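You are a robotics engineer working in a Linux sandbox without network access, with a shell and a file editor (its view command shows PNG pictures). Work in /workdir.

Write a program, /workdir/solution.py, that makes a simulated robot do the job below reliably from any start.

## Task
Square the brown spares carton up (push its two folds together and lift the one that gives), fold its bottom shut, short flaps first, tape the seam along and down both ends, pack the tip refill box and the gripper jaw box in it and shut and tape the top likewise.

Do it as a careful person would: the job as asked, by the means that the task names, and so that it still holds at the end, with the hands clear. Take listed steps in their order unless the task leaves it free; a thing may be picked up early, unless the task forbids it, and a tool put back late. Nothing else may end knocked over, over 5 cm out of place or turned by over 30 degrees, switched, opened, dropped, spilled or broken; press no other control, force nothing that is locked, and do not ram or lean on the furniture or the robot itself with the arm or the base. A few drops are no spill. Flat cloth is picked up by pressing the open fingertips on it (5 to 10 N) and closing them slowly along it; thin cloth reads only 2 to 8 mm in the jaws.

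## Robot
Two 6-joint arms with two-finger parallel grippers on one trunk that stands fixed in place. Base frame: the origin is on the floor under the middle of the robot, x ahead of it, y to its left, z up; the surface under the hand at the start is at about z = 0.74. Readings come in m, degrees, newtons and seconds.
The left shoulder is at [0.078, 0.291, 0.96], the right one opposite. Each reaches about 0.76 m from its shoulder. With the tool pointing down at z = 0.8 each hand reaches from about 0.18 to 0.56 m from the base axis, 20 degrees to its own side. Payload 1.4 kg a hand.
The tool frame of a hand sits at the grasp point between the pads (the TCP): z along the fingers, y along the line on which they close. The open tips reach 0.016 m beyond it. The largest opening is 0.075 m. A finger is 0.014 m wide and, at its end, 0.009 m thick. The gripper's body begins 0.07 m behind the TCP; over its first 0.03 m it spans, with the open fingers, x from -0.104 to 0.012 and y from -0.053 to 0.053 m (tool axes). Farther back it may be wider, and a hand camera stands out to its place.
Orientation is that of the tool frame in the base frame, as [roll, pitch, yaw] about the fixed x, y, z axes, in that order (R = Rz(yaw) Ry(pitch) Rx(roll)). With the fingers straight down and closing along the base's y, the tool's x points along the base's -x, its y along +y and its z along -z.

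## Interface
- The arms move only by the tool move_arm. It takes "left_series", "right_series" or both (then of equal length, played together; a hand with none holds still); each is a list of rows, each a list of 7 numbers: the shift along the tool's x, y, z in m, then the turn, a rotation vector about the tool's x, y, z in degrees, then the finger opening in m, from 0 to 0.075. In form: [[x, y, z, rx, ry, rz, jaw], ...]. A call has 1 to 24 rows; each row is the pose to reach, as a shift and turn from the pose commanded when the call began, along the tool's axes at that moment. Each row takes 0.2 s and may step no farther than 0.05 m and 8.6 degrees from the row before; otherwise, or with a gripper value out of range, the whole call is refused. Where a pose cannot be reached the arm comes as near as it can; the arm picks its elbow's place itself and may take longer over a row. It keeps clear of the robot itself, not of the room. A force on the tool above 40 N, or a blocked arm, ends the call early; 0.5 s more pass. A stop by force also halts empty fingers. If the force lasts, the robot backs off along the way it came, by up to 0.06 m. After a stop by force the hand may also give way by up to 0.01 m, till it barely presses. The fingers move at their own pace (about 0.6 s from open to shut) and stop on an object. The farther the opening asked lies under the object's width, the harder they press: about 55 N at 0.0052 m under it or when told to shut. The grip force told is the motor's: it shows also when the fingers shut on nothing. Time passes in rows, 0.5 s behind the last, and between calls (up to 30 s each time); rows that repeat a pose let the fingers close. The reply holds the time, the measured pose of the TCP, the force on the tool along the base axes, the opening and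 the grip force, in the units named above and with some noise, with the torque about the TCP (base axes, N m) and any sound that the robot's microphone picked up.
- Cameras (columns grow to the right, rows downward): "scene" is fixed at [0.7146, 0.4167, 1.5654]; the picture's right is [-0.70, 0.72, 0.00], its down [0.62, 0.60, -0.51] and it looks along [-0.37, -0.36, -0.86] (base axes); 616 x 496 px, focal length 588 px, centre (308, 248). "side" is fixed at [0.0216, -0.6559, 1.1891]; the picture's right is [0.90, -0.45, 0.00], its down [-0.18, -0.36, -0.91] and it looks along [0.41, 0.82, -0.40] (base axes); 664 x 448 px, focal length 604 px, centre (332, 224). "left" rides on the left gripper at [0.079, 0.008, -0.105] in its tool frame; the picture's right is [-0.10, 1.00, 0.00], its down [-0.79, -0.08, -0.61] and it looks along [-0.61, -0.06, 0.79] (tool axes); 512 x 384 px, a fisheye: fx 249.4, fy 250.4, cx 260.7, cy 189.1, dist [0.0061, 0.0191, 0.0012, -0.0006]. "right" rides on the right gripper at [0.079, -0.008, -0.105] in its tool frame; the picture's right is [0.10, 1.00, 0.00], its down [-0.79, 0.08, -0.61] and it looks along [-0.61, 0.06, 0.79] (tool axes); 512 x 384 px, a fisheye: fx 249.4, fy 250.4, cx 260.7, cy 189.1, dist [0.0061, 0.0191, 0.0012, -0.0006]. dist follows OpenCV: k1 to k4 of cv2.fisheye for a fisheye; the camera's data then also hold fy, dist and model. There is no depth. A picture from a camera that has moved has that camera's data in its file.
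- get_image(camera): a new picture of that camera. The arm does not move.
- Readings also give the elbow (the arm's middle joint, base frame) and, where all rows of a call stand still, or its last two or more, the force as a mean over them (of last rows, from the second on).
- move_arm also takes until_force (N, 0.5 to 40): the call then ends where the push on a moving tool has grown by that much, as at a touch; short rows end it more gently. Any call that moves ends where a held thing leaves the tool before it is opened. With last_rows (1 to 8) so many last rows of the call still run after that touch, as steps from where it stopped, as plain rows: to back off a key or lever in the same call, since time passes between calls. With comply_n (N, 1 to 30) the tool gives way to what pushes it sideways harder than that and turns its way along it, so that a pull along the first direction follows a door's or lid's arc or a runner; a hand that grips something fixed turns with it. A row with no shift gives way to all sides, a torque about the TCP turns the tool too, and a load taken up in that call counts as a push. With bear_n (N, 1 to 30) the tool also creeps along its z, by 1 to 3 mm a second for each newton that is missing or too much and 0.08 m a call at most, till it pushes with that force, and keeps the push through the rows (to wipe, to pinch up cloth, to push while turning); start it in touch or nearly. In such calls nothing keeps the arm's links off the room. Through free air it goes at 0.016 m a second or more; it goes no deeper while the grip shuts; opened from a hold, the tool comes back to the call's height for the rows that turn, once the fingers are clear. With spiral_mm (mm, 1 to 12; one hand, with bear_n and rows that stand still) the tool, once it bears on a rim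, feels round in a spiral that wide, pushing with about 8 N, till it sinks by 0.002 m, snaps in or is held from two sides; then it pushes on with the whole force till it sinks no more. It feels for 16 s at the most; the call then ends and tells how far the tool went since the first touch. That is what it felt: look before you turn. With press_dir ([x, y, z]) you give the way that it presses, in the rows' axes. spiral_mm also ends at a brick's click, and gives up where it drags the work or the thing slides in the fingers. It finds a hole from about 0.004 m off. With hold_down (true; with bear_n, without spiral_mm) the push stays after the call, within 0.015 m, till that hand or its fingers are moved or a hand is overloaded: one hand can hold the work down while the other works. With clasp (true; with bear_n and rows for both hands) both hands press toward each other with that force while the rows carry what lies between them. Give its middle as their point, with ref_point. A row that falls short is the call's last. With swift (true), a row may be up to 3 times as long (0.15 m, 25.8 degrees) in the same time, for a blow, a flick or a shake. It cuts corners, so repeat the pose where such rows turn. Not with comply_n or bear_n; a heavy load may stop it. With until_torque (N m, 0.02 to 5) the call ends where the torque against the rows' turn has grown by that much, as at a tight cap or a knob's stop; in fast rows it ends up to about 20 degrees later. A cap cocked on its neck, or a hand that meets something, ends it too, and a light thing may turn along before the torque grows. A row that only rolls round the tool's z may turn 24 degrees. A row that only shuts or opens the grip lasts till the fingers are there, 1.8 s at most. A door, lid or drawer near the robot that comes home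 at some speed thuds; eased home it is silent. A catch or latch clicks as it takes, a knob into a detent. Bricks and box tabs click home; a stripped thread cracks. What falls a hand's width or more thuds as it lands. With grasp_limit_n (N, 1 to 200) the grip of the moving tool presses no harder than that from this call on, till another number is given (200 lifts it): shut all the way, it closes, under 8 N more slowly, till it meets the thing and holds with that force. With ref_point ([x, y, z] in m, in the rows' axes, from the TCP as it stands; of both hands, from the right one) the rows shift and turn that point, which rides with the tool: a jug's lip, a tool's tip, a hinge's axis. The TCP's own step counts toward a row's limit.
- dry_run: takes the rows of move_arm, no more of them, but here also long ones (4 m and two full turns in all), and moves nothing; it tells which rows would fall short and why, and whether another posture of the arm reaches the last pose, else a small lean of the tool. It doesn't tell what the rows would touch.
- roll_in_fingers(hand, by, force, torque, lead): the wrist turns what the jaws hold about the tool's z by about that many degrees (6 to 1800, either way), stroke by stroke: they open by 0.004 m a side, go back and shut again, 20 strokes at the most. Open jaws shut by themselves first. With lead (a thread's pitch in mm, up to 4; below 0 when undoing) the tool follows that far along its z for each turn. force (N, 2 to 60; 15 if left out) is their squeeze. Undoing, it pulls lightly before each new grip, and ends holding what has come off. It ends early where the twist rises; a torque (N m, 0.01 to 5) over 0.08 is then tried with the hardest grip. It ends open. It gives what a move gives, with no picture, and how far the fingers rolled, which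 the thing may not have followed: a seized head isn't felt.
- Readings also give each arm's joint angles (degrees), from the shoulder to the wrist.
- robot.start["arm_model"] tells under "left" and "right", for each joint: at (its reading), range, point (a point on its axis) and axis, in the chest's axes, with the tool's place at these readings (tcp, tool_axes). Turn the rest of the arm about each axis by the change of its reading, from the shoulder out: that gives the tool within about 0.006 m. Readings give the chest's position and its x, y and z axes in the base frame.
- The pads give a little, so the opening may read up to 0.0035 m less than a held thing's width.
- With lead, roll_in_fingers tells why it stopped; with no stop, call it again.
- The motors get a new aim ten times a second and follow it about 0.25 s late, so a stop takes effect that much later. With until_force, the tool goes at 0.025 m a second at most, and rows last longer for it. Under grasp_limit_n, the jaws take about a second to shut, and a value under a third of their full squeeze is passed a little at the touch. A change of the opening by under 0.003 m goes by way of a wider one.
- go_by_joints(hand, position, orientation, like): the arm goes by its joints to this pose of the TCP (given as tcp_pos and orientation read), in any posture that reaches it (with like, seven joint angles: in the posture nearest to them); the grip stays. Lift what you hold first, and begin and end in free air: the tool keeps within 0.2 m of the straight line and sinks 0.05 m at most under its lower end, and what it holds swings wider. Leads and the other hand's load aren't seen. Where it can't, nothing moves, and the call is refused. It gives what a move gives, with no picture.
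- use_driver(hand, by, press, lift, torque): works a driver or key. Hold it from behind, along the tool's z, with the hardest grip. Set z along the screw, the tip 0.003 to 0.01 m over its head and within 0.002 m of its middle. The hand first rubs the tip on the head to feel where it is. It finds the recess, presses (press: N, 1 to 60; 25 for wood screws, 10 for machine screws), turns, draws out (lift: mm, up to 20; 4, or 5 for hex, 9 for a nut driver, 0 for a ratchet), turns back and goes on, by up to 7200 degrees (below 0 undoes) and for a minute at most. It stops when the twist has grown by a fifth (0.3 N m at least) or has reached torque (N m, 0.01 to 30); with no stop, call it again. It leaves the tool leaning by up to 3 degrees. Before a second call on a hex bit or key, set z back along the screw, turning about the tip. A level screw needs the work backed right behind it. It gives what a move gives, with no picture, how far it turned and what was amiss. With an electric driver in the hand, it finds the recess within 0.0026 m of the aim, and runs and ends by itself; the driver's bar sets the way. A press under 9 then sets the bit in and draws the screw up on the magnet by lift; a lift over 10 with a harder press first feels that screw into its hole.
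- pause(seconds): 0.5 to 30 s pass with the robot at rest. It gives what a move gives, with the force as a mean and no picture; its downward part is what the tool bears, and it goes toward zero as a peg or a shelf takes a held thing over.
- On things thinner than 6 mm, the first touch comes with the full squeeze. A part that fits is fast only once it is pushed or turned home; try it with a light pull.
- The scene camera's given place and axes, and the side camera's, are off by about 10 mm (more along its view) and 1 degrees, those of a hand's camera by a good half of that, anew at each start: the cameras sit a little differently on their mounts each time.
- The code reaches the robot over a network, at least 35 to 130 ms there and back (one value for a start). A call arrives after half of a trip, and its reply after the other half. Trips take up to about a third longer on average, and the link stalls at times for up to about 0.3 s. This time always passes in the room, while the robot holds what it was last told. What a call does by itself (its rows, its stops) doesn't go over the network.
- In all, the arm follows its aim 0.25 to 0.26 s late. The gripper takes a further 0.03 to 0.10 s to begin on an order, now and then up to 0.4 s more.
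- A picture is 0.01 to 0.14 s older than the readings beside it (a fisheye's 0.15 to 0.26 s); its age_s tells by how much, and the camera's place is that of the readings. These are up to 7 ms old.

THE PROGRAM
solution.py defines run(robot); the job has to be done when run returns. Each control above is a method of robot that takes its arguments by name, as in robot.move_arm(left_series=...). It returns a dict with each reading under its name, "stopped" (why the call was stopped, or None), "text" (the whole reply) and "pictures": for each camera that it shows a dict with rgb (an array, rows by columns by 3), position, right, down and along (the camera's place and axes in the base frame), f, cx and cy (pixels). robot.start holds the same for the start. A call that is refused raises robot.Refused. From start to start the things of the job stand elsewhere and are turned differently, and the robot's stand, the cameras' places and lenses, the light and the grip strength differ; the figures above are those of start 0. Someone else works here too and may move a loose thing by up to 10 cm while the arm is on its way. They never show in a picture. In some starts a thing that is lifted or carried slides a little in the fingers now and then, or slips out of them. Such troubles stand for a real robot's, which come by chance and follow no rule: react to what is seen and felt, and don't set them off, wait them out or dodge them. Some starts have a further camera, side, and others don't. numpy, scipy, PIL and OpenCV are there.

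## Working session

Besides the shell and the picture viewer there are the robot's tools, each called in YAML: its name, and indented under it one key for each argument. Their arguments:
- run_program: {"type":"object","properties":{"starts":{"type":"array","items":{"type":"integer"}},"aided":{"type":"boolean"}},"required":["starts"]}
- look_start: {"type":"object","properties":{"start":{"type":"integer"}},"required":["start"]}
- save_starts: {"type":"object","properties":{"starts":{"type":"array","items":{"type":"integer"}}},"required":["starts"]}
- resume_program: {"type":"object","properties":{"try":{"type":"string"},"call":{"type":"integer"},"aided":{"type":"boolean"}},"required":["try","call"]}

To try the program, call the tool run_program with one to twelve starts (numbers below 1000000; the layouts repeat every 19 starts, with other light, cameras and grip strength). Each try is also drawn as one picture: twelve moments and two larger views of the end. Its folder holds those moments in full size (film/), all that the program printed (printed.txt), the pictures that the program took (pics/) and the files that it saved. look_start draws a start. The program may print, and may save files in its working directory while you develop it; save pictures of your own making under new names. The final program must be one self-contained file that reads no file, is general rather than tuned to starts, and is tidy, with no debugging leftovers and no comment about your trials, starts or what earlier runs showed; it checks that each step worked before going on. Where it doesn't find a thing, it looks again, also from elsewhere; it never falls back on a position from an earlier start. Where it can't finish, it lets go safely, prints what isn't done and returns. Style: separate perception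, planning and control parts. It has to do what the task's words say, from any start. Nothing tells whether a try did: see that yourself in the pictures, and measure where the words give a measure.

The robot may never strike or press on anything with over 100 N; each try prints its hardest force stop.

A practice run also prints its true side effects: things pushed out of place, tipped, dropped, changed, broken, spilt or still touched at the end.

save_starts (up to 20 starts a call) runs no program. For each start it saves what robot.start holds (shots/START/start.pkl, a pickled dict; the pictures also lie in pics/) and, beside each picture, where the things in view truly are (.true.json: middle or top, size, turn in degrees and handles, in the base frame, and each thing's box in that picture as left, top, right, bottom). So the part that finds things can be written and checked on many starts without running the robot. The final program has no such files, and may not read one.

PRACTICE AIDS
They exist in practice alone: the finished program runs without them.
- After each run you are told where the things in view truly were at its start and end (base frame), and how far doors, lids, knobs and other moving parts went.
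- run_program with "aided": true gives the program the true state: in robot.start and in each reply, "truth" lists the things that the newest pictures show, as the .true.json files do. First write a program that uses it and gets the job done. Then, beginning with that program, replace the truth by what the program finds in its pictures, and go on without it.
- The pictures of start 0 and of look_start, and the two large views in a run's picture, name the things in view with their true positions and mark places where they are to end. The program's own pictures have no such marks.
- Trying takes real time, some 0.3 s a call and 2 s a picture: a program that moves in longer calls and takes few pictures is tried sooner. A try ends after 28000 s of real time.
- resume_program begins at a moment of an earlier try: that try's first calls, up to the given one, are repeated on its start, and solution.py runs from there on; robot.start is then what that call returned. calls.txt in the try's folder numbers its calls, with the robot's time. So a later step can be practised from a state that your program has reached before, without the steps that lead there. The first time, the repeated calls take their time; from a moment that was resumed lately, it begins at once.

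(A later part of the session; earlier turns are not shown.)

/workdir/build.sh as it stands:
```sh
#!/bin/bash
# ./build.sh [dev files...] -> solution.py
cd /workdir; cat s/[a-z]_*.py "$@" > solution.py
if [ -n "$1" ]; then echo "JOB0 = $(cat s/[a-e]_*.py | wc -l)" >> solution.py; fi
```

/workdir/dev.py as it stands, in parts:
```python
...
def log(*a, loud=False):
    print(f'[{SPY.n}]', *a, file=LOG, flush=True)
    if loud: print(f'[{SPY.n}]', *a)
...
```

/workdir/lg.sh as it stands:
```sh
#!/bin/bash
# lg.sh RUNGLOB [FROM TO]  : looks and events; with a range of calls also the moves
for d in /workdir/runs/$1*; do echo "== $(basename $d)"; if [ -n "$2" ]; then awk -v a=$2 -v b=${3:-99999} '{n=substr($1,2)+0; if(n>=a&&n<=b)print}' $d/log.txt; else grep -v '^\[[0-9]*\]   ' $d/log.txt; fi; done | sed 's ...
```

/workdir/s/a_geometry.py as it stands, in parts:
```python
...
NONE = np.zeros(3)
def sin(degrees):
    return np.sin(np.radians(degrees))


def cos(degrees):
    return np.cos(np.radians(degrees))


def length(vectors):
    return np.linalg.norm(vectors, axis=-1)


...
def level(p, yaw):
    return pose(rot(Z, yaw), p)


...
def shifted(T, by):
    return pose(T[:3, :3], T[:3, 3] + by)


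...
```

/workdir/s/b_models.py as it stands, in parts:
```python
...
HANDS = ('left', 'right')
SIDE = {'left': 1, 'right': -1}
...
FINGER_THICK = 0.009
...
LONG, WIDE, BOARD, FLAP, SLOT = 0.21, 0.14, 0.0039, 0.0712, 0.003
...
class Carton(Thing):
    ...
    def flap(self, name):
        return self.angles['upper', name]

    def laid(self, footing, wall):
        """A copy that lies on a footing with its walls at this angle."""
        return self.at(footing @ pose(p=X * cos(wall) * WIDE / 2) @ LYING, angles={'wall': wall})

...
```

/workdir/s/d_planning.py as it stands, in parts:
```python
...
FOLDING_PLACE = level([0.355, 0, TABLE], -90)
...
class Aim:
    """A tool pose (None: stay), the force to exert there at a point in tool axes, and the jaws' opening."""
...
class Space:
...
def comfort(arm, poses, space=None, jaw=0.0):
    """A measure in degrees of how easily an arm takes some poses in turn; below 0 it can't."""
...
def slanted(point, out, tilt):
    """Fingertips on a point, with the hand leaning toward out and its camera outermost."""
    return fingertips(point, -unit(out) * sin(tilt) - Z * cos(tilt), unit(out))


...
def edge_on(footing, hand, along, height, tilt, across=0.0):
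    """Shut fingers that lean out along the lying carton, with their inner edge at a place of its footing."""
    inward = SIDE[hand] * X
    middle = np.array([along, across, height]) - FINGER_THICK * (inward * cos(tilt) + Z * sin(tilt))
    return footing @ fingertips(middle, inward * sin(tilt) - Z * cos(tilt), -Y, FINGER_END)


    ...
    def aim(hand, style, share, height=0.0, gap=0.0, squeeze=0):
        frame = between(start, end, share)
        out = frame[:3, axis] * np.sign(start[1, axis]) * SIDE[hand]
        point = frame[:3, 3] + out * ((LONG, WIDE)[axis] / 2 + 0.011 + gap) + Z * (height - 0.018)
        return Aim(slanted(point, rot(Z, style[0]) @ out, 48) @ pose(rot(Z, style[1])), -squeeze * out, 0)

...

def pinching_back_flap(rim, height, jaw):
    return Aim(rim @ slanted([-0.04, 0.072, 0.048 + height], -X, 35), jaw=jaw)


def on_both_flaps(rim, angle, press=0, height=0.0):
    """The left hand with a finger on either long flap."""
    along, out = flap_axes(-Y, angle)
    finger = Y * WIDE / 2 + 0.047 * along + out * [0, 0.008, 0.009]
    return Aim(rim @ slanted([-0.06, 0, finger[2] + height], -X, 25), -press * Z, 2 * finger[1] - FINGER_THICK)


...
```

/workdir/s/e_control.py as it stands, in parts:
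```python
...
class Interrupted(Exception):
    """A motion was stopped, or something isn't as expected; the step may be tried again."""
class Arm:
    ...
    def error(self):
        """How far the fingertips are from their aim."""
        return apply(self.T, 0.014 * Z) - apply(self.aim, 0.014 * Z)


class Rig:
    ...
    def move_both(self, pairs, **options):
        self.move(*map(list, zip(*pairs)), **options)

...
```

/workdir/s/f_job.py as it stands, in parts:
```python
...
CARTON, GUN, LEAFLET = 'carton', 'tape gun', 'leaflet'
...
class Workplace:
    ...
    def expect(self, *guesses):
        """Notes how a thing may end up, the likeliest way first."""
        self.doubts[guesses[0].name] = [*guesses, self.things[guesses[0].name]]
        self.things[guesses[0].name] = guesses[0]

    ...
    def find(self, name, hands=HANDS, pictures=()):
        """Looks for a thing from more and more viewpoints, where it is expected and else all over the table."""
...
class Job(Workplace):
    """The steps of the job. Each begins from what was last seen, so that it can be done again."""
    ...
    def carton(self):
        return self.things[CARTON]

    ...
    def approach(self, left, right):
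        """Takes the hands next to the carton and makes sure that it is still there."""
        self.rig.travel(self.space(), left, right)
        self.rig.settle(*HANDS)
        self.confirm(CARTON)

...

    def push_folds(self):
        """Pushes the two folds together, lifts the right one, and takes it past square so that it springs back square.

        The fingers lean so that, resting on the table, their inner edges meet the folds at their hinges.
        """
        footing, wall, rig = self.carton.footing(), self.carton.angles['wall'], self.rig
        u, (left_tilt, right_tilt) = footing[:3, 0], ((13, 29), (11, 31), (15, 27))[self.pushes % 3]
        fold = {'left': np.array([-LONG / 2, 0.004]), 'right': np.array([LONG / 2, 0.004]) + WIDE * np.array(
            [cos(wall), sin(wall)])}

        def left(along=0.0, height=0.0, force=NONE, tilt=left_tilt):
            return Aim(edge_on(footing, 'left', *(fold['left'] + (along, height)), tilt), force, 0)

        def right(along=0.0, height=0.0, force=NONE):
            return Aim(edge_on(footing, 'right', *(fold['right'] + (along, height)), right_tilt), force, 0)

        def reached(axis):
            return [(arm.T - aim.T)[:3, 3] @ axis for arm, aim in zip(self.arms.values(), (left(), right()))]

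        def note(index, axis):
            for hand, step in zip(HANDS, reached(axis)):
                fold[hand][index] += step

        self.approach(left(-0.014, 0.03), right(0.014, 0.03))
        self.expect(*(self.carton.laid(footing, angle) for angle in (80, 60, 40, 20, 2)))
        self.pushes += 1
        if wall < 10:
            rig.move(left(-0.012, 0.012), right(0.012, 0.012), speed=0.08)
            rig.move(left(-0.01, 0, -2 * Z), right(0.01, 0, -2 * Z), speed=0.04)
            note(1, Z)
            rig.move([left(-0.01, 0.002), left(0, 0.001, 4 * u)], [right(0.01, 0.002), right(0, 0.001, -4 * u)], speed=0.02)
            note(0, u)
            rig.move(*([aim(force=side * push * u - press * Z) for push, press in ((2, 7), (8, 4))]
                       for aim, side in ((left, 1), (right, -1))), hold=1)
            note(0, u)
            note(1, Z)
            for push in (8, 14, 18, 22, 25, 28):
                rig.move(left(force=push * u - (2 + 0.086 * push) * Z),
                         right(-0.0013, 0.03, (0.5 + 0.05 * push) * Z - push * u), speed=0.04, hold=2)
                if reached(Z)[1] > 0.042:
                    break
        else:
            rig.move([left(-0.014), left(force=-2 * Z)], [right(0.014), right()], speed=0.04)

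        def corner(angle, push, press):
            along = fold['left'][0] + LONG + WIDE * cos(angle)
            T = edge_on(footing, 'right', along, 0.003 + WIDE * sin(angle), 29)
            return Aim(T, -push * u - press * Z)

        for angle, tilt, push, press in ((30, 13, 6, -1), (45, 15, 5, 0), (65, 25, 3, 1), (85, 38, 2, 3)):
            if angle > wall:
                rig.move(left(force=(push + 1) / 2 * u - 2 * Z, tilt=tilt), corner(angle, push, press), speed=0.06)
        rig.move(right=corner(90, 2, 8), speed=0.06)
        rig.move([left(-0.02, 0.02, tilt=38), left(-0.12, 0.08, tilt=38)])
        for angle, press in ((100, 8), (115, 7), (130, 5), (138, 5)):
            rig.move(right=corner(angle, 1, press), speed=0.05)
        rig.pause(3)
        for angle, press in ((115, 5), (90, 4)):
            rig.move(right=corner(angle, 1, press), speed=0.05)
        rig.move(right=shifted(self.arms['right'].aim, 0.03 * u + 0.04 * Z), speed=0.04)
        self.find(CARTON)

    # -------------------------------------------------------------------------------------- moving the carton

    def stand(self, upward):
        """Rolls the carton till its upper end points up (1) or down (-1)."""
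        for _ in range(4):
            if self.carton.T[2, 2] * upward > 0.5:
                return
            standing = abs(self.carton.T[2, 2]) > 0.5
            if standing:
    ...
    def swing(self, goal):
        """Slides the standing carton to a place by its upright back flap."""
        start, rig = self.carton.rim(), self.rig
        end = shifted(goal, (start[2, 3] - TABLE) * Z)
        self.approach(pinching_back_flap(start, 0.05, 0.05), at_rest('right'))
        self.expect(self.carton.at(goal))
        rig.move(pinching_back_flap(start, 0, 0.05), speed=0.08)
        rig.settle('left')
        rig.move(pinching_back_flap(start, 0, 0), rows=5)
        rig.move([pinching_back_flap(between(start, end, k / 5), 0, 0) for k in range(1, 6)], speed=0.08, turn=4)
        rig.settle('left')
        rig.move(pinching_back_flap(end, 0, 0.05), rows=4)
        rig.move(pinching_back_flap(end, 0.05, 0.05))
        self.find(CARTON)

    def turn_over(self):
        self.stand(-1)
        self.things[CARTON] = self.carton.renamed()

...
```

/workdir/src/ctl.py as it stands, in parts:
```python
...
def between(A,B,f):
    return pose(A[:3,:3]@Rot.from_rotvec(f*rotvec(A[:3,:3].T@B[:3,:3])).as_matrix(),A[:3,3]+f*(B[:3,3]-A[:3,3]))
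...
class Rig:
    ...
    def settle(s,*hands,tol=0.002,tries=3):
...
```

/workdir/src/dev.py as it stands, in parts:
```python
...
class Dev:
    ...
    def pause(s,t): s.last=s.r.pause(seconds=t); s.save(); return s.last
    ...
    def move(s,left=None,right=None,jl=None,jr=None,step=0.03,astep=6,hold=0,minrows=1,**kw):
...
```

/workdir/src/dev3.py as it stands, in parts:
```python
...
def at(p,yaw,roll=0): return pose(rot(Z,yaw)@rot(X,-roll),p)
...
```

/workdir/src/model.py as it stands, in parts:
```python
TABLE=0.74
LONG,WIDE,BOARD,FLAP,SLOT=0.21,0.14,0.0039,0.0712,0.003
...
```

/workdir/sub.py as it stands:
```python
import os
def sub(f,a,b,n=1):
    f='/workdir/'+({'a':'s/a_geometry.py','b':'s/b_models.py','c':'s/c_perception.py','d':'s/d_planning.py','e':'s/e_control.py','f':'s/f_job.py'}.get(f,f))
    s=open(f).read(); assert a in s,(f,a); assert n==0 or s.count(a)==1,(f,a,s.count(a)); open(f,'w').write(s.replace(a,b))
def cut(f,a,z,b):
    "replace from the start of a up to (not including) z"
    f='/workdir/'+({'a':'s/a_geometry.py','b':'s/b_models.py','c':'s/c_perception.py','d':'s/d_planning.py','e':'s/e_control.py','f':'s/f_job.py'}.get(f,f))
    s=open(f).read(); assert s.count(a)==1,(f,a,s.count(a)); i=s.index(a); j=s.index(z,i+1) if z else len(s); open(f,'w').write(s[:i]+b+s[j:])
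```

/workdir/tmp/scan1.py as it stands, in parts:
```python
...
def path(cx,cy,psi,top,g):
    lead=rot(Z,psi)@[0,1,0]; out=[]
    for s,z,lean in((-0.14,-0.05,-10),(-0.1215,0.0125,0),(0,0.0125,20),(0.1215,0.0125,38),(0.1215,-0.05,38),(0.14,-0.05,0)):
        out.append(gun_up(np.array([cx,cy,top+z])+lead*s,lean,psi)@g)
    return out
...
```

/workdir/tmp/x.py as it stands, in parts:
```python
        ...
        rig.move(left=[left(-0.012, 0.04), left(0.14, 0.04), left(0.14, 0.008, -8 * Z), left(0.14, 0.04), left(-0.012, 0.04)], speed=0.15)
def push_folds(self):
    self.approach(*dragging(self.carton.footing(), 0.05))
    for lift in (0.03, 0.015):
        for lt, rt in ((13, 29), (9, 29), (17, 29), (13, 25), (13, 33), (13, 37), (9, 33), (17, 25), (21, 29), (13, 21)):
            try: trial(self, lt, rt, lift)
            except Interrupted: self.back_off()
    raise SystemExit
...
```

resume_program:
  try: "049_start2"
  call: 99
  aided: true

```text
start 2: the program ran to its end; ended at 579 s after 239 calls; force stops 1, the hardest at 40 N; side effects: none; picture: runs/053_start2/film.png
truly, at the start (base frame, m): brown spares carton middle [0.39, -0.05, 0.742], turned -90.0 degrees; tip refill box middle [0.485, 0.206, 0.761], turned -52.0 degrees; brown spares carton inside top [0.345, -0.05, 0.813], turned -90.0 degrees; gripper jaw box middle [0.536, -0.48, 0.758], turned -148.0 degrees; blue tape gun middle [0.33, -0.479, 0.769], turned -82.0 degrees; brown spares carton right bottom flap middle [0.308, -0.225, 0.744], turned to -0.0 degrees (shut 90.0, open 0.0); brown spares carton back bottom flap middle [0.304, -0.19, 0.751], turned to 0.0 degrees (shut 90.0, open 0.0); brown spares carton right wall middle [0.39, -0.225, 0.744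], turned to 2.0 degrees (shut 90.0, open 0.0); brown spares carton back wall middle [0.39, -0.19, 0.751], turned to 178.0 degrees (shut 90.0, open 0.0); plunger middle [0.51, 0.766, 0.778], turned -90.0 degrees; brown spares carton right top flap middle [0.472, -0.225, 0.744], turned to -0.0 degrees (shut 90.0, open 0.0); drive bar middle [0.335, 0.825, 0.761], turned -90.0 degrees
truly, at the end (base frame, m): brown spares carton middle [0.361, 0.121, 0.742], turned -93.0 degrees; tip refill box middle [0.423, 0.341, 0.761], turned 12.0 degrees; brown spares carton inside top [0.316, 0.123, 0.813], turned -93.0 degrees; gripper jaw box middle [0.536, -0.48, 0.758], turned -148.0 degrees; brown spares carton right wall middle [0.352, -0.054, 0.744], turned to 2.0 degrees (shut 90.0, open 0.0); brown spares carton left wall middle [0.362, 0.156, 0.748], turned to 2.0 degrees (shut 90.0, open 0.0); brown spares carton right top flap middle [0.435, -0.058, 0.744], turned to 0.0 degrees (shut 90.0, open 0.0); brown spares carton left top flap middle [0.445, 0.152, 0.748], turned to 0.0 degrees (shut 90.0, open 0.0); brown spares carton right bottom flap middle [0.27, -0.05, 0.744], turned to 0.3 degrees (shut 90.0, open 0.0); brown spares carton back wall middle [0.354, -0.019, 0.751], turned to 178.0 degrees (shut 90.0, open 0.0); brown spares carton left bottom flap middle [0.28, 0.16, 0.748], turned to -0.1 degrees (shut 90.0, open 0.0); brown spares carton back top flap middle [0.44, -0.023, 0.751], turned to 0.0 degrees (shut 90.0, open 0.0); brown spares carton front top flap middle [0.447, 0.117, 0.742], turned to 0.1 degrees (shut 90.0, open 0.0); brown spares carton back bottom flap middle [0.268, -0.015, 0.75], turned to 0.1 degrees (shut 90.0, open 0.0); brown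 spares carton front bottom flap middle [0.274, 0.125, 0.742], turned to 0.4 degrees (shut 90.0, open 0.0); blue tape gun middle [0.33, -0.479, 0.769], turned -82.0 degrees
truly, parts that move: brown spares carton right bottom flap turns from 90 (shut) to 0 (open) degrees: -0 at the start, -0 to 0.3 on the way, 0.3 at the end; brown spares carton back bottom flap turns from 90 (shut) to 0 (open) degrees: 0 at the start, 0 to 0.1 on the way, 0.1 at the end; brown spares carton right wall turns from 90 (shut) to 0 (open) degrees: 2 at the start, 2 to 7.7 on the way, 2 at the end; brown spares carton back wall turns from 90 (shut) to 0 (open) degrees: 178 at the start, 172.3 to 178 on the way, 178 at the end; brown spares carton right top flap turns from 90 (shut) to 0 (open) degrees: -0 at the start, -0 to 0.1 on the way, 0 at the end; brown spares carton left wall turns from 90 (shut) to 0 (open) degrees: 2 at the start, 2 to 7.7 on the way, 2 at the end; brown spares carton left top flap turns from 90 (shut) to 0 (open) degrees: 0 at the start, 0 to 0 on the way, 0 at the end; brown spares carton left bottom flap turns from 90 (shut) to 0 (open) degrees: 0 at the start, -0.2 to 0 on the way, -0.1 at the end
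[116] T 13 29 0.03 tilts 12.1 30.5 z 1.3 5.9 D 340 w0 2.0 push 20 F 16 -17 wall 5.5
[123] T 9 29 0.03 tilts 8.2 30.0 z 0.2 6.1 D 341 w0 2.0 push 8 F 8 -8 wall 7.7
[130] T 17 29 0.03 tilts 18.2 29.7 z 2.4 6.1 D 342 w0 2.0 push 8 F 10 -7 wall 7.5
[145] T 13 25 0.03 tilts 12.5 24.4 z 1.2 5.3 D 367 w0 2.0 push 32 F 0 -0 wall 2.3
[168] T 13 33 0.03 tilts 12.6 35.0 z 1.3 7.3 D 340 w0 2.0 push 8 F 7 -7 wall 7.5
[183] T 13 37 0.03 tilts 13.3 38.8 z 0.9 8.3 D 347 w0 2.0 push 32 F 1 1 wall 2.1
[189] T 9 33 0.03 tilts 8.7 32.7 z 0.8 8.1 D 340 w0 2.0 push 8 F 10 -6 wall 6.5
[195] T 17 25 0.03 tilts 19.6 24.7 z 3.7 5.4 D 340 w0 2.2 push 8 F 10 -7 wall 4.4
[218] T 21 29 0.03 tilts 20.9 31.0 z 3.2 6.4 D 345 w0 2.0 push 8 F 6 -6 wall 6.1
[225] T 13 21 0.03 tilts 12.4 22.5 z 1.2 5.1 D 340 w0 2.0 push 8 F 6 -7 wall 5.7
[232] T 13 29 0.015 tilts 13.7 30.6 z 0.9 6.8 D 342 w0 2.0 push 8 F 9 -6 wall 7.6
[256] T 9 29 0.015 tilts 8.4 30.1 z 0.6 5.9 D 342 w0 2.0 push 8 F 10 -6 wall 6.9
[263] T 17 29 0.015 tilts 18.2 30.1 z 3.0 6.0 D 342 w0 2.0 push 8 F 12 -9 wall 6.4
[278] T 13 25 0.015 tilts 13.3 24.5 z 1.2 5.0 D 354 w0 2.0 push 32 F 1 -0 wall 2.2
[300] T 13 33 0.015 tilts 12.5 34.9 z 1.3 7.6 D 340 w0 2.0 push 8 F 7 -7 wall 5.9
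[302] INTERRUPTED trial:805<trial:783 stopped in row 12 (left hand): the force on the tool passed its limit at 40 N (the readings are from after the
[308] T 13 37 0.015 tilts 13.6 38.5 z 1.1 8.5 D 350 w0 2.0 push 8 F 9 -5 wall 4.6
[315] T 9 33 0.015 tilts 8.8 34.2 z 0.4 8.4 D 342 w0 2.0 push 8 F 8 -6 wall 6.8
[322] T 17 25 0.015 tilts 18.5 24.7 z 3.9 6.4 D 339 w0 2.0 push 8 F 9 -7 wall 4.2
[329] T 21 29 0.015 tilts 22.3 30.3 z 6.4 6.9 D 335 w0 2.0 push 8 F 7 -8 wall 6.2
[336] T 13 21 0.015 tilts 12.2 23.0 z 1.1 5.7 D 341 w0 2.0 push 8 F 6 -7 wall 5.3
[338] END 579s cpu 27
```

```bash
cd /workdir; ./lg.sh 053 104 146 | sed 's/trial:[0-9]*<//; s/push_folds//' | cut -c1-120
```

```text
== 053_start2
[104] approach:233<:807 l e[1 0 1] w0 F[-2 1 0] 
[107] L1 confirm:72<approach:234 carton seen 256/261 s1.8 1s [360 6 746] y-90 up0.0 w2 0,0,0,0 0,0,0,0 err [-3 2 0] 0.6
[108] :810 l e[0 2 -2] w0 F[0 0 0] r e[0 -2 -2] w0 F[1 -1 0] 
[109] :810 l e[-3 5 -3] w0 F[1 1 8] r e[-3 -2 -3] w0 F[2 -2 4] 
[110] :810 l e[0 1 -1] w0 F[-1 5 3] r e[-2 8 3] w0 F[0 -3 2] | [363 10 746] y-90 r90 p0 w2 0,0,0,0
[111] :810 l e[0 -1 0] w0 F[-1 7 7] r e[-2 2 0] w0 F[-1 -9 8] 
[112] :810 l e[0 1 0] w0 F[-1 9 8] r e[-4 2 3] w0 F[-1 -8 -1] | [359 11 761] y-91 r90 p5 w2 0,0,0,0
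[113] :810 l e[0 0 0] w0 F[0 12 7] r e[-4 3 5] w0 F[0 -11 0] | [359 11 762] y-91 r90 p5 w2 0,0,0,0
[114] :810 l e[0 -1 0] w0 F[-2 14 7] r e[-2 5 7] w0 F[0 -13 0] | [360 12 763] y-91 r90 p6 w2 0,0,0,0
[115] :810 l e[0 -2 1] w0 F[-1 14 7] r e[-2 6 8] w0 F[1 -14 1] | [360 12 764] y-91 r90 p6 w2 0,0,0,0
[116] :810 l e[0 -3 1] w0 F[-2 16 8] r e[-2 7 8] w0 F[0 -17 0] | [360 12 764] y-91 r90 p4 w6 0,0,0,0
[116] T 13 29 0.03 tilts 12.1 30.5 z 1.3 5.9 D 340 w0 2.0 push 20 F 16 -17 wall 5.5
[117] :810 l e[-5 3 -2] w0 F[2 0 -1] r e[-8 0 -1] w0 F[0 0 1] | [360 11 747] y-91 r90 p0 w2 0,0,0,0
[118] :810 l e[-2 0 -1] w0 F[2 0 -1] | [360 11 746] y-91 r90 p0 w2 0,0,0,0
[119] :810 l e[-3 0 -2] w0 F[0 0 0] r e[-5 1 0] w0 F[2 1 -1] 
[120] :810 l e[-4 3 -4] w0 F[0 1 5] r e[-4 0 -3] w0 F[0 -1 4] 
[121] :810 l e[-2 0 -1] w0 F[-2 5 4] r e[-3 7 2] w0 F[0 -3 2] | [360 15 746] y-91 r90 p0 w2 0,0,0,0
[122] :810 l e[-1 -1 0] w0 F[-1 8 8] r e[-3 2 0] w0 F[1 -10 6] | [361 15 746] y-91 r90 p0 w2 0,0,0,0
[123] :810 l e[-1 0 0] w0 F[-2 8 5] r e[-1 3 2] w0 F[1 -8 -2] | [359 16 761] y-91 r90 p3 w8 0,0,0,0
[123] T 9 29 0.03 tilts 8.2 30.0 z 0.2 6.1 D 341 w0 2.0 push 8 F 8 -8 wall 7.7
[124] :810 l e[-2 3 -2] w0 F[3 -1 -2] r e[-5 1 0] w0 F[0 0 0] | [360 14 747] y-91 r90 p0 w3 0,0,0,0
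[125] :810 l e[0 -1 -3] w0 F[3 0 -1] | [360 15 746] y-91 r90 p0 w2 0,0,0,0
[126] :810 l e[-1 1 -2] w0 F[0 0 0] r e[-10 -1 -4] w0 F[0 1 0] 
[127] :810 l e[-4 2 -2] w0 F[0 1 6] r e[-5 -2 -3] w0 F[-1 -2 3] 
[128] :810 l e[-3 -4 0] w0 F[0 6 3] r e[-4 2 1] w0 F[-1 -6 4] | [360 13 746] y-91 r90 p-0 w2 0,0,0,0
[129] :810 l e[-3 -3 1] w0 F[-1 8 6] r e[-4 1 0] w0 F[-1 -10 8] | [360 13 746] y-91 r90 p0 w2 0,0,0,0
[130] :810 l e[-3 -2 0] w0 F[-2 10 6] r e[-2 1 1] w0 F[0 -7 0] | [359 12 761] y-91 r90 p3 w8 0,0,0,0
[130] T 17 29 0.03 tilts 18.2 29.7 z 2.4 6.1 D 342 w0 2.0 push 8 F 10 -7 wall 7.5
[131] :810 l e[-7 -2 -2] w0 F[1 0 -2] r e[-6 -1 -1] w0 F[1 0 1] | [361 11 747] y-91 r90 p-0 w3 0,0,0,0
[132] :810 l e[-7 0 0] w0 F[1 0 0] | [360 11 746] y-91 r90 p0 w2 0,0,0,0
[133] :810 l e[-2 -1 0] w0 F[0 1 0] r e[2 0 2] w0 F[0 0 0] 
[134] :810 l e[-3 3 -3] w0 F[0 1 9] r e[-1 -4 -4] w0 F[1 -2 6] 
[135] :810 l e[-2 10 -1] w0 F[-2 8 7] r e[0 -11 -1] w0 F[-1 -9 8] 
[136] :810 l e[-3 -2 0] w0 F[-2 5 8] r e[1 1 0] w0 F[1 -4 7] 
[137] :810 l e[-3 0 0] w0 F[0 6 8] r e[5 20 8] w0 F[0 0 0] 
[138] :810 l e[-3 0 0] w0 F[1 9 9] r e[0 30 13] w0 F[-1 0 -1] 
[139] :810 l e[-1 -10 1] w0 F[0 2 1] r e[-1 40 18] w0 F[1 0 0] 
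[140] :810 l e[2 -52 7] w0 F[0 0 2] r e[-3 49 24] w0 F[0 -1 -1] | [358 -27 747] y-92 r90 p-2 w2 0,0,0,0
[141] :810 l e[1 -63 11] w0 F[0 0 1] r e[-5 59 29] w0 F[0 -1 -1] | [358 -36 746] y-92 r90 p0 w2 0,0,0,0
[142] :810 l e[0 -76 16] w0 F[-2 0 1] r e[-5 70 35] w0 F[0 0 -2] 
[143] :810 l e[-3 -87 20] w0 F[0 1 0] r e[-7 80 42] w0 F[0 -1 -1] 
[144] :810 l e[-3 -98 24] w0 F[0 0 1] r e[-8 87 47] w0 F[0 -1 -1] 
[145] :810 l e[-4 -110 29] w0 F[0 0 0] r e[-10 97 55] w0 F[0 0 -1] 
[145] T 13 25 0.03 tilts 12.5 24.4 z 1.2 5.3 D 367 w0 2.0 push 32 F 0 -0 wall 2.3
[146] :810 l e[-4 -2 -2] w0 F[1 -1 -1] r e[0 11 5] w0 F[2 3 2] | [357 -48 747] y-94 r90 p-2 w2 0,0,0,0
```

```bash
cd /workdir; python3 - <<'E'
from sub import *
cut('f',"    def push_folds(self):","    # -------------------------------------------------------------------------------------- moving the carton",'''    def push_folds(self):
        """Pushes the two folds together, lifts the right one, and takes it past square so that it springs back square.

        The fingers lean so that, resting on the table, their inner edges meet the folds at their hinges.
        """
        footing, wall, rig = self.carton.footing(), self.carton.angles['wall'], self.rig
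        u, (left_tilt, right_tilt) = footing[:3, 0], ((12, 30), (10, 33), (14, 28))[self.pushes % 3]
        fold = {'left': np.array([-LONG / 2, 0.004]), 'right': np.array([LONG / 2, 0.004]) + WIDE * np.array(
            [cos(wall), sin(wall)])}

        def left(along=0.0, height=0.0, force=NONE, tilt=left_tilt):
            height += 2 * FINGER_THICK * (sin(tilt) - sin(left_tilt))
            return Aim(edge_on(footing, 'left', *(fold['left'] + (along, height)), tilt), force, 0)

        def right(along=0.0, height=0.0, force=NONE):
            return Aim(edge_on(footing, 'right', *(fold['right'] + (along, height)), right_tilt), force, 0)

        def corner(angle, push, press):
            along = fold['left'][0] + LONG + WIDE * cos(angle)
            return Aim(edge_on(footing, 'right', along, 0.003 + WIDE * sin(angle), 29), -push * u - press * Z)

        def reached(axis):
            return [(arm.T - aim.T)[:3, 3] @ axis for arm, aim in zip(self.arms.values(), (left(), right()))]

        def note(index, axis):
            for hand, step in zip(HANDS, reached(axis)):
                fold[hand][index] += step

        self.approach(left(-0.02, 0.03, tilt=left_tilt + 25 * (wall > 10)), right(0.014, 0.03))
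        self.expect(*(self.carton.laid(footing, angle) for angle in (85, 60, 40, 20, 2)))
        self.pushes += 1
        if wall < 10:
            rig.move(left(-0.012, 0.012), right(0.012, 0.012), speed=0.08)
            rig.move(left(-0.01, 0, -2 * Z), right(0.01, 0, -2 * Z), speed=0.04)
            note(1, Z)
            for height in (0.0025, 0.004, 0.0055):
                rig.move([left(-0.01, height), left(0, height, 4 * u)],
                         [right(0.01, height + 0.001), right(0, height + 0.001, -4 * u)], speed=0.02)
                if np.subtract(*reached(u)) > 0:
                    break
            if not 0 < np.subtract(*reached(u)) < 0.02:
                raise Interrupted('the fingers missed the folds')
            note(0, u)
            rig.move([left(force=2 * u - 7 * Z), left(force=8 * u - 4 * Z)],
                     [right(force=-2 * u - 7 * Z), right(force=-8 * u - 4 * Z)], hold=1)
            note(0, u)
            note(1, Z)
            for push in (8, 16, 20, 24, 28, 31):
                rig.move(left(force=push * u - (2 + 0.1 * push) * Z), right(-0.0013, 0.03, 0.5 * Z - push * u), speed=0.04, hold=2)
                if reached(Z)[1] > 0.046 or np.subtract(*reached(u)) > 0.035:
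                    break
        else:
            rig.move([left(-0.02, tilt=30), left(force=-2 * Z, tilt=30)], [right(0.014), right()], speed=0.04)
        for angle, tilt, push, press in ((30, 13, 6, -1), (45, 15, 5, 0), (65, 25, 5, 1), (85, 38, 5, 3), (100, 46, 4, 8)):
            if angle > wall + 5:
                rig.move(left(force=(push - 1) * u - 2 * Z, tilt=max(tilt, 30 * (wall > 10))), corner(angle, push, press), speed=0.06)
                if length(self.arms['right'].error()) > 0.03:
                    raise Interrupted('the folds did not give')
        rig.move([left(-0.025, 0.015, tilt=46), left(-0.14, 0.08, tilt=38)])
        for angle, press in ((115, 7), (130, 5), (140, 5)):
            rig.move(right=corner(angle, 1, press), speed=0.05)
        rig.pause(3)
        for angle, press in ((115, 5), (90, 4)):
            rig.move(right=corner(angle, 0, press), speed=0.05)
        rig.move(right=shifted(self.arms['right'].aim, 0.03 * u + 0.04 * Z), speed=0.04)
        self.find(CARTON)

''')
E
cat > tmp/x.py <<'E'
LAST=3; RESUME=('049_start2',99); INTS=2
E
./build.sh dev.py tmp/x.py
```

```text
(no output)
```

resume_program:
  try: "049_start2"
  call: 99
  aided: true

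```text
start 2: the program ran to its end; ended at 303 s after 62 calls; force stops 0; side effects: none; picture: runs/054_start2/film.png
truly, at the start (base frame, m): brown spares carton middle [0.39, -0.05, 0.742], turned -90.0 degrees; tip refill box middle [0.485, 0.206, 0.761], turned -52.0 degrees; brown spares carton inside top [0.345, -0.05, 0.813], turned -90.0 degrees; gripper jaw box middle [0.536, -0.48, 0.758], turned -148.0 degrees; blue tape gun middle [0.33, -0.479, 0.769], turned -82.0 degrees; brown spares carton right bottom flap middle [0.308, -0.225, 0.744], turned to -0.0 degrees (shut 90.0, open 0.0); brown spares carton back bottom flap middle [0.304, -0.19, 0.751], turned to 0.0 degrees (shut 90.0, open 0.0); brown spares carton right wall middle [0.39, -0.225, 0.744], turned to 2.0 degrees (shut 90.0, open 0.0); brown spares carton back wall middle [0.39, -0.19, 0.751], turned to 178.0 degrees (shut 90.0, open 0.0); plunger middle [0.51, 0.766, 0.778], turned -90.0 degrees; brown spares carton right top flap middle [0.472, -0.225, 0.744], turned to -0.0 degrees (shut 90.0, open 0.0); drive bar middle [0.335, 0.825, 0.761], turned -90.0 degrees
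truly, at the end (base frame, m): brown spares carton middle [0.301, 0.022, 0.861], turned -86.0 degrees; tip refill box middle [0.423, 0.342, 0.761], turned 11.0 degrees; brown spares carton inside top [0.373, 0.027, 0.906], turned -86.0 degrees; gripper jaw box middle [0.536, -0.48, 0.758], turned -148.0 degrees; brown spares carton left bottom flap middle [0.364, 0.111, 0.944], turned to 0.0 degrees (shut 90.0, open 0.0); brown spares carton right bottom flap middle [0.378, -0.102, 0.944], turned to 0.0 degrees (shut 90.0, open 0.0); brown spares carton front bottom flap middle [0.301, 0.022, 0.948], turned to 0.1 degrees (shut 90.0, open 0.0); brown spares carton left wall middle [0.364, 0.111, 0.861], turned to 70.9 degrees (shut 90.0, open 0.0); brown spares carton right wall middle [0.378, -0.103, 0.861], turned to 70.9 degrees (shut 90.0, open 0.0); brown spares carton back bottom flap middle [0.44, -0.014, 0.948], turned to 0.0 degrees (shut 90.0, open 0.0); brown spares carton back wall middle [0.44, -0.014, 0.861], turned to 109.1 degrees (shut 90.0, open 0.0); brown spares carton right top flap middle [0.378, -0.102, 0.779], turned to 0.0 degrees (shut 90.0, open 0.0); brown spares carton left top flap middle [0.364, 0.111, 0.779], turned to 0.0 degrees (shut 90.0, open 0.0); brown spares carton front top flap middle [0.302, 0.022, 0.775], turned to 0.7 degrees (shut 90.0, open 0.0); brown spares carton back top flap middle [0.44, -0.014, 0.775], turned to 0.1 degrees (shut 90.0, open 0.0)
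truly, parts that move: brown spares carton right bottom flap turns from 90 (shut) to 0 (open) degrees: -0 at the start, -0 to -0 on the way, 0 at the end; brown spares carton back bottom flap turns from 90 (shut) to 0 (open) degrees: 0 at the start, 0 to 0 on the way, 0 at the end; brown spares carton right wall turns from 90 (shut) to 0 (open) degrees: 2 at the start, 2 to 135 on the way, 70.9 at the end; brown spares carton back wall turns from 90 (shut) to 0 (open) degrees: 178 at the start, 45 to 178 on the way, 109.1 at the end; brown spares carton right top flap turns from 90 (shut) to 0 (open) degrees: -0 at the start, -0 to -0 on the way, 0 at the end; brown spares carton left wall turns from 90 (shut) to 0 (open) degrees: 2 at the start, 2 to 135 on the way, 70.9 at the end; brown spares carton left top flap turns from 90 (shut) to 0 (open) degrees: 0 at the start, 0 to 0 on the way, 0 at the end; brown spares carton left bottom flap turns from 90 (shut) to 0 (open) degrees: 0 at the start, 0 to 0 on the way, 0 at the end
[161] END 302s cpu 14
```

```bash
cd /workdir; ./lg.sh 054 107 | sed 's/<[a-z_]*:[0-9]*//'
```

```text
== 054_start2
[107] L1 confirm:72 carton seen 267/284 s1.8 1s [357 6 746] y-90 up0.0 w2 0,0,0,0 0,0,0,0 err [-6 2 0] 0.7
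[108] push_folds:307 l e[1 -1 0] w0 F[0 0 1] r e[-4 -4 -4] w0 F[0 0 1] 
[109] push_folds:308 l e[-4 -2 -3] w0 F[0 1 4] r e[-2 -6 -2] w0 F[0 -3 6] 
[110] push_folds:311 l e[-1 -9 0] w0 F[-2 4 1] r e[-3 -3 -2] w0 F[0 -4 1] | [362 -2 746] y-90 r90 p-0 w2 0,0,0,0
[111] push_folds:318 l e[-1 -3 0] w0 F[-3 9 6] r e[-3 1 0] w0 F[0 -6 9] 
[112] push_folds:323 l e[-1 0 0] w0 F[-3 9 4] r e[-2 0 1] w0 F[0 -7 -1] | [360 -1 761] y-91 r89 p4 w2 0,0,0,0
[113] push_folds:323 l e[0 -2 0] w0 F[-3 17 6] r e[-3 5 2] w0 F[0 -10 0] | [360 1 761] y-91 r90 p1 w12 0,0,0,0
[114] push_folds:323 l e[0 -4 0] w0 F[-4 21 5] r e[-3 8 3] w0 F[1 -14 0] | [360 2 761] y-91 r90 p0 w14 0,0,0,0
[115] push_folds:323 l e[0 -5 0] w0 F[-3 23 4] r e[-2 10 5] w0 F[0 -18 1] | [360 2 762] y-91 r90 p-0 w15 0,0,0,0
[116] push_folds:323 l e[1 -8 1] w0 F[-2 25 6] r e[-2 12 8] w0 F[0 -20 3] | [360 2 763] y-91 r90 p-0 w16 0,0,0,0
[117] push_folds:323 l e[1 -9 1] w0 F[-2 28 5] r e[-2 13 10] w0 F[0 -23 4] | [360 3 764] y-91 r90 p0 w17 0,0,0,0
[118] push_folds:330 l e[0 -2 0] w0 F[0 4 3] r e[-1 8 5] w0 F[1 -4 0] | [361 5 781] y-91 r90 p1 w29 0,0,0,0
[119] push_folds:330 l e[0 -2 0] w0 F[2 4 7] r e[-2 -1 0] w0 F[-1 -4 0] | [361 12 793] y-92 r89 p2 w37 0,0,0,0
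[120] push_folds:330 l e[-1 -1 -1] w0 F[0 1 3] r e[-1 5 1] w0 F[-1 -3 -1] | [361 35 809] y-92 r89 p-1 w64 0,0,0,0
[121] push_folds:330 l e[-1 0 -2] w0 F[0 4 3] r e[-3 4 0] w0 F[-2 -2 1] | [361 60 817] y-92 r90 p-2 w85 0,0,0,0
[122] push_folds:330 l e[1 1 -2] w0 F[-1 3 1] r e[-4 9 -1] w0 F[-4 -2 6] | [362 83 817] y-92 r90 p-2 w104 0,0,0,0
[123] push_folds:333 l e[3 -1 -1] w0 F[-1 1 -1] | [362 83 812] y-92 r90 p0 w102 0,0,0,0
[124] push_folds:335 r e[-3 6 0] w0 F[-2 0 6] | [362 99 807] y-92 r90 p0 w116 0,0,0,0
[125] push_folds:335 r e[-1 -4 -10] w0 F[-2 -1 2] | [363 115 796] y-92 r90 p0 w131 0,0,0,0
[126] push_folds:335 r e[2 -5 0] w0 F[-1 -4 6] | [365 127 793] y-91 r90 p-0 w135 0,0,0,0
[128] push_folds:338 r e[-11 -14 -24] w0 F[2 1 0] | [364 100 811] y-92 r90 p0 w105 0,0,0,0
[129] push_folds:338 r e[-9 -10 -16] w0 F[3 1 0] | [364 80 814] y-92 r90 p-0 w88 0,0,0,0
[130] push_folds:339 r e[-4 0 -2] w0 F[0 0 0] 
[131] view:51 l e[-4 0 1] w0 F[1 0 0] 
[132] view:51 r e[-1 -4 1] w0 F[0 -1 -1] 
[135] L2 find:62 carton seen 272/274 s2.0 4s [365 83 814] y-92 up0.0 w89 0,0,0,0 0,0,0,0 err [1 2 0] 0.1 truew88 0,0,0,0 1,0,0,0
[135] STEP stand it on its top 249s cpu 8
[137] approach:232 l e[-5 0 -3] w0 F[-1 0 1] | [364 81 814] y-92 r90 p-0 w88 0,0,0,0
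[139] approach:232 r e[-2 -2 -4] w0 F[1 0 1] 
[140] approach:233 l e[1 1 1] w0 F[-1 0 1] r e[2 0 2] w0 F[0 0 -1] 
[141] approach:233 r e[2 2 4] w0 F[0 1 -1] 
[142] approach:233 l e[0 0 -1] w0 F[-1 1 0] r e[-4 -2 -5] w0 F[0 -1 1] 
[145] L3 confirm:72 carton seen 140/164 s2.1 1s [365 80 814] y-91 up0.0 w88 0,0,0,0 0,0,0,0 err [1 0 0] 0.3 truew88 0,0,0,0 0,0,0,0
[146] roll:361 l e[-10 -3 -2] w0 F[0 1 -1] r e[-3 -5 -8] w0 F[-1 -1 2] 
[147] roll:362 l e[3 1 2] w0 F[0 0 1] r e[5 2 5] w0 F[0 -1 2] 
[148] roll:362 l e[0 0 0] w0 F[-1 0 0] r e[-7 -1 -1] w0 F[0 0 -2] 
[149] roll:362 r e[-1 0 -2] w0 F[-2 0 0] 
[150] roll:363 l e[-7 -4 -3] w0 F[0 5 1] r e[1 0 -3] w0 F[0 -6 1] | [364 82 813] y-91 r90 p1 w75 0,0,0,0
[152] roll:364 l e[0 -1 -3] w0 F[-1 4 1] r e[-1 2 -2] w0 F[-3 -4 -1] | [360 0 891] y-88 r1 p2 w70 0,0,0,0
[153] roll:365 l e[-3 -1 -4] w0 F[1 1 0] r e[-3 -3 -4] w0 F[0 0 0] | [359 -1 866] y-88 r2 p1 w70 0,0,0,0
[154] roll:366 l e[0 -1 1] w0 F[-2 -1 1] r e[-1 0 1] w0 F[-2 -1 0] | [360 -1 861] y-87 r0 p-0 w71 0,0,0,0
[156] view:51 l e[-1 1 2] w0 F[1 0 2] 
[158] view:51 r e[1 -2 3] w0 F[1 0 1] 
[161] L4 find:62 carton seen 297/341 s2.1 2s [360 -1 862] y-88 up1.0 w71 1,3,1,-1 0,0,0,0 err [-1 0 1] 0.3 truew71 0,0,0,0 1,0,0,0
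[161] STEP fold its bottom shut and tape it 302s cpu 14
[161] END 302s cpu 14
```

```bash
cd /workdir; python3 - <<'E'
from sub import *
cut('d',"def pinching_back_flap(rim, height, jaw):","def on_both_flaps",'''def pinching(rim, hand, height, jaw, wall=90, pull=0):
    """The left hand round the upright back flap, or the right hand round the front flap."""
    side = SIDE[hand]
    point = side * np.array([WIDE / 2 * cos(wall) - 0.04, WIDE / 2 * sin(wall) + BOARD / 2, 0]) + Z * (0.048 + height)
    return Aim(rim @ slanted(point, -side * X, 35), side * pull * rim[:3, 0], jaw)


''')
sub('f',"pinching_back_flap(start, ","pinching(start, 'left', ",0)
sub('f',"pinching_back_flap(end, ","pinching(end, 'left', ",0)
sub('f',"pinching_back_flap(between(start, end, k / 5), ","pinching(between(start, end, k / 5), 'left', ",0)
sub('f',"    def turn_over(self):",'''    def true_up(self, goal, bend):
        """Takes the open carton by its long flaps, slides it to a place and bends its walls to an angle."""
        start, wall, rig = self.carton.rim(), self.carton.angles['wall'], self.rig
        end = shifted(goal, (start[2, 3] - TABLE) * Z)

        def aims(*place):
            return [pinching(place[0], hand, *place[1:]) for hand in HANDS]

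        self.approach(*aims(start, 0.05, 0.05, wall))
        self.expect(*(self.carton.at(goal, angles={'wall': angle}) for angle in (90, wall)))
        rig.move(*aims(start, 0, 0.05, wall), speed=0.08)
        rig.settle(*HANDS)
        rig.move(*aims(start, 0, 0, wall), rows=5)
        rig.move_both([aims(between(start, end, k / 3), 0.002, 0, wall + (bend - wall) * k / 3) for k in (1, 2, 3)], speed=0.06, turn=3)
        rig.pause(3)
        rig.move(*aims(end, 0, 0, 90), speed=0.05)
        rig.move(*aims(end, 0, 0.05, 90), rows=4)
        rig.move(*aims(end, 0.05, 0.05, 90))
        self.find(CARTON)

    def turn_over(self):''')
E
cat > tmp/x.py <<'E'
LAST=4; RESUME=('054_start2',161); INTS=0
def close_end(self):
    for bend in (90, 105, 120, 90, 75, 110):
        log('BEND', bend); self.true_up(FOLDING_PLACE, bend)
    raise SystemExit
Job.close_end = close_end
E
./build.sh dev.py tmp/x.py; export OMP_NUM_THREADS=1; python3 - <<'E'
import sys; sys.path.insert(0,'t')
from env import *
class A: pass
arms={}
for h in HANDS: a=A(); a.kinematics=K[h]; a.name=h; arms[h]=a
for x,y,yaw in((0.355,0,-90),(0.33,0,-90),(0.39,0.03,-80),(0.36,-0.03,-105)):
    rim=level([x,y,0.912],yaw)
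    print([[round(comfort(arms[h],[pinching(rim,h,z,0,w).T for z in(0,0.05)])) for w in (70,90,120)] for h in HANDS])
E
```

```text
[[18, 17, 17], [33, 31, 28]]
[[22, 20, 20], [34, 33, 29]]
[[20, 20, 20], [23, 22, 19]]
[[-51, -46, -28], [38, 37, 35]]
```

resume_program:
  try: "054_start2"
  call: 161
  aided: true

```text
start 2: the program ran to its end; ended at 491 s after 138 calls; force stops 0; side effects: none; picture: runs/055_start2/film.png
truly, at the start (base frame, m): brown spares carton middle [0.39, -0.05, 0.742], turned -90.0 degrees; tip refill box middle [0.485, 0.206, 0.761], turned -52.0 degrees; brown spares carton inside top [0.345, -0.05, 0.813], turned -90.0 degrees; gripper jaw box middle [0.536, -0.48, 0.758], turned -148.0 degrees; blue tape gun middle [0.33, -0.479, 0.769], turned -82.0 degrees; brown spares carton right bottom flap middle [0.308, -0.225, 0.744], turned to -0.0 degrees (shut 90.0, open 0.0); brown spares carton back bottom flap middle [0.304, -0.19, 0.751], turned to 0.0 degrees (shut 90.0, open 0.0); brown spares carton right wall middle [0.39, -0.225, 0.744], turned to 2.0 degrees (shut 90.0, open 0.0); brown spares carton back wall middle [0.39, -0.19, 0.751], turned to 178.0 degrees (shut 90.0, open 0.0); plunger middle [0.51, 0.766, 0.778], turned -90.0 degrees; brown spares carton right top flap middle [0.472, -0.225, 0.744], turned to -0.0 degrees (shut 90.0, open 0.0); drive bar middle [0.335, 0.825, 0.761], turned -90.0 degrees
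truly, at the end (base frame, m): brown spares carton middle [0.294, 0.005, 0.861], turned -89.0 degrees; tip refill box middle [0.423, 0.343, 0.761], turned 10.0 degrees; brown spares carton inside top [0.365, 0.006, 0.906], turned -89.0 degrees; gripper jaw box middle [0.536, -0.48, 0.758], turned -148.0 degrees; brown spares carton right bottom flap middle [0.367, -0.103, 0.944], turned to 0.0 degrees (shut 90.0, open 0.0); brown spares carton left bottom flap middle [0.364, 0.11, 0.944], turned to 0.0 degrees (shut 90.0, open 0.0); brown spares carton front bottom flap middle [0.294, 0.005, 0.948], turned to 0.1 degrees (shut 90.0, open 0.0); brown spares carton right wall middle [0.368, -0.103, 0.861], turned to 87.9 degrees (shut 90.0, open 0.0); brown spares carton left wall middle [0.364, 0.11, 0.861], turned to 87.9 degrees (shut 90.0, open 0.0); brown spares carton back bottom flap middle [0.437, 0.002, 0.948], turned to 0.2 degrees (shut 90.0, open 0.0); brown spares carton back wall middle [0.437, 0.002, 0.861], turned to 92.1 degrees (shut 90.0, open 0.0); brown spares carton right top flap middle [0.367, -0.103, 0.779], turned to 0.0 degrees (shut 90.0, open 0.0); brown spares carton left top flap middle [0.364, 0.11, 0.779], turned to 0.0 degrees (shut 90.0, open 0.0); brown spares carton front top flap middle [0.294, 0.005, 0.775], turned to 0.6 degrees (shut 90.0, open 0.0); brown spares carton back top flap middle [0.437, 0.002, 0.775], turned to 0.6 degrees (shut 90.0, open 0.0)
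truly, parts that move: brown spares carton right bottom flap turns from 90 (shut) to 0 (open) degrees: -0 at the start, -0 to -0 on the way, 0 at the end; brown spares carton back bottom flap turns from 90 (shut) to 0 (open) degrees: 0 at the start, -1.7 to 0.3 on the way, 0.2 at the end; brown spares carton right wall turns from 90 (shut) to 0 (open) degrees: 2 at the start, 2 to 135 on the way, 87.9 at the end; brown spares carton back wall turns from 90 (shut) to 0 (open) degrees: 178 at the start, 45 to 178 on the way, 92.1 at the end; brown spares carton right top flap turns from 90 (shut) to 0 (open) degrees: -0 at the start, -0 to -0 on the way, 0 at the end; brown spares carton left wall turns from 90 (shut) to 0 (open) degrees: 2 at the start, 2 to 135 on the way, 87.9 at the end; brown spares carton left top flap turns from 90 (shut) to 0 (open) degrees: 0 at the start, 0 to 0 on the way, 0 at the end; brown spares carton left bottom flap turns from 90 (shut) to 0 (open) degrees: 0 at the start, 0 to 0 on the way, 0 at the end
[299] END 491s cpu 26
```

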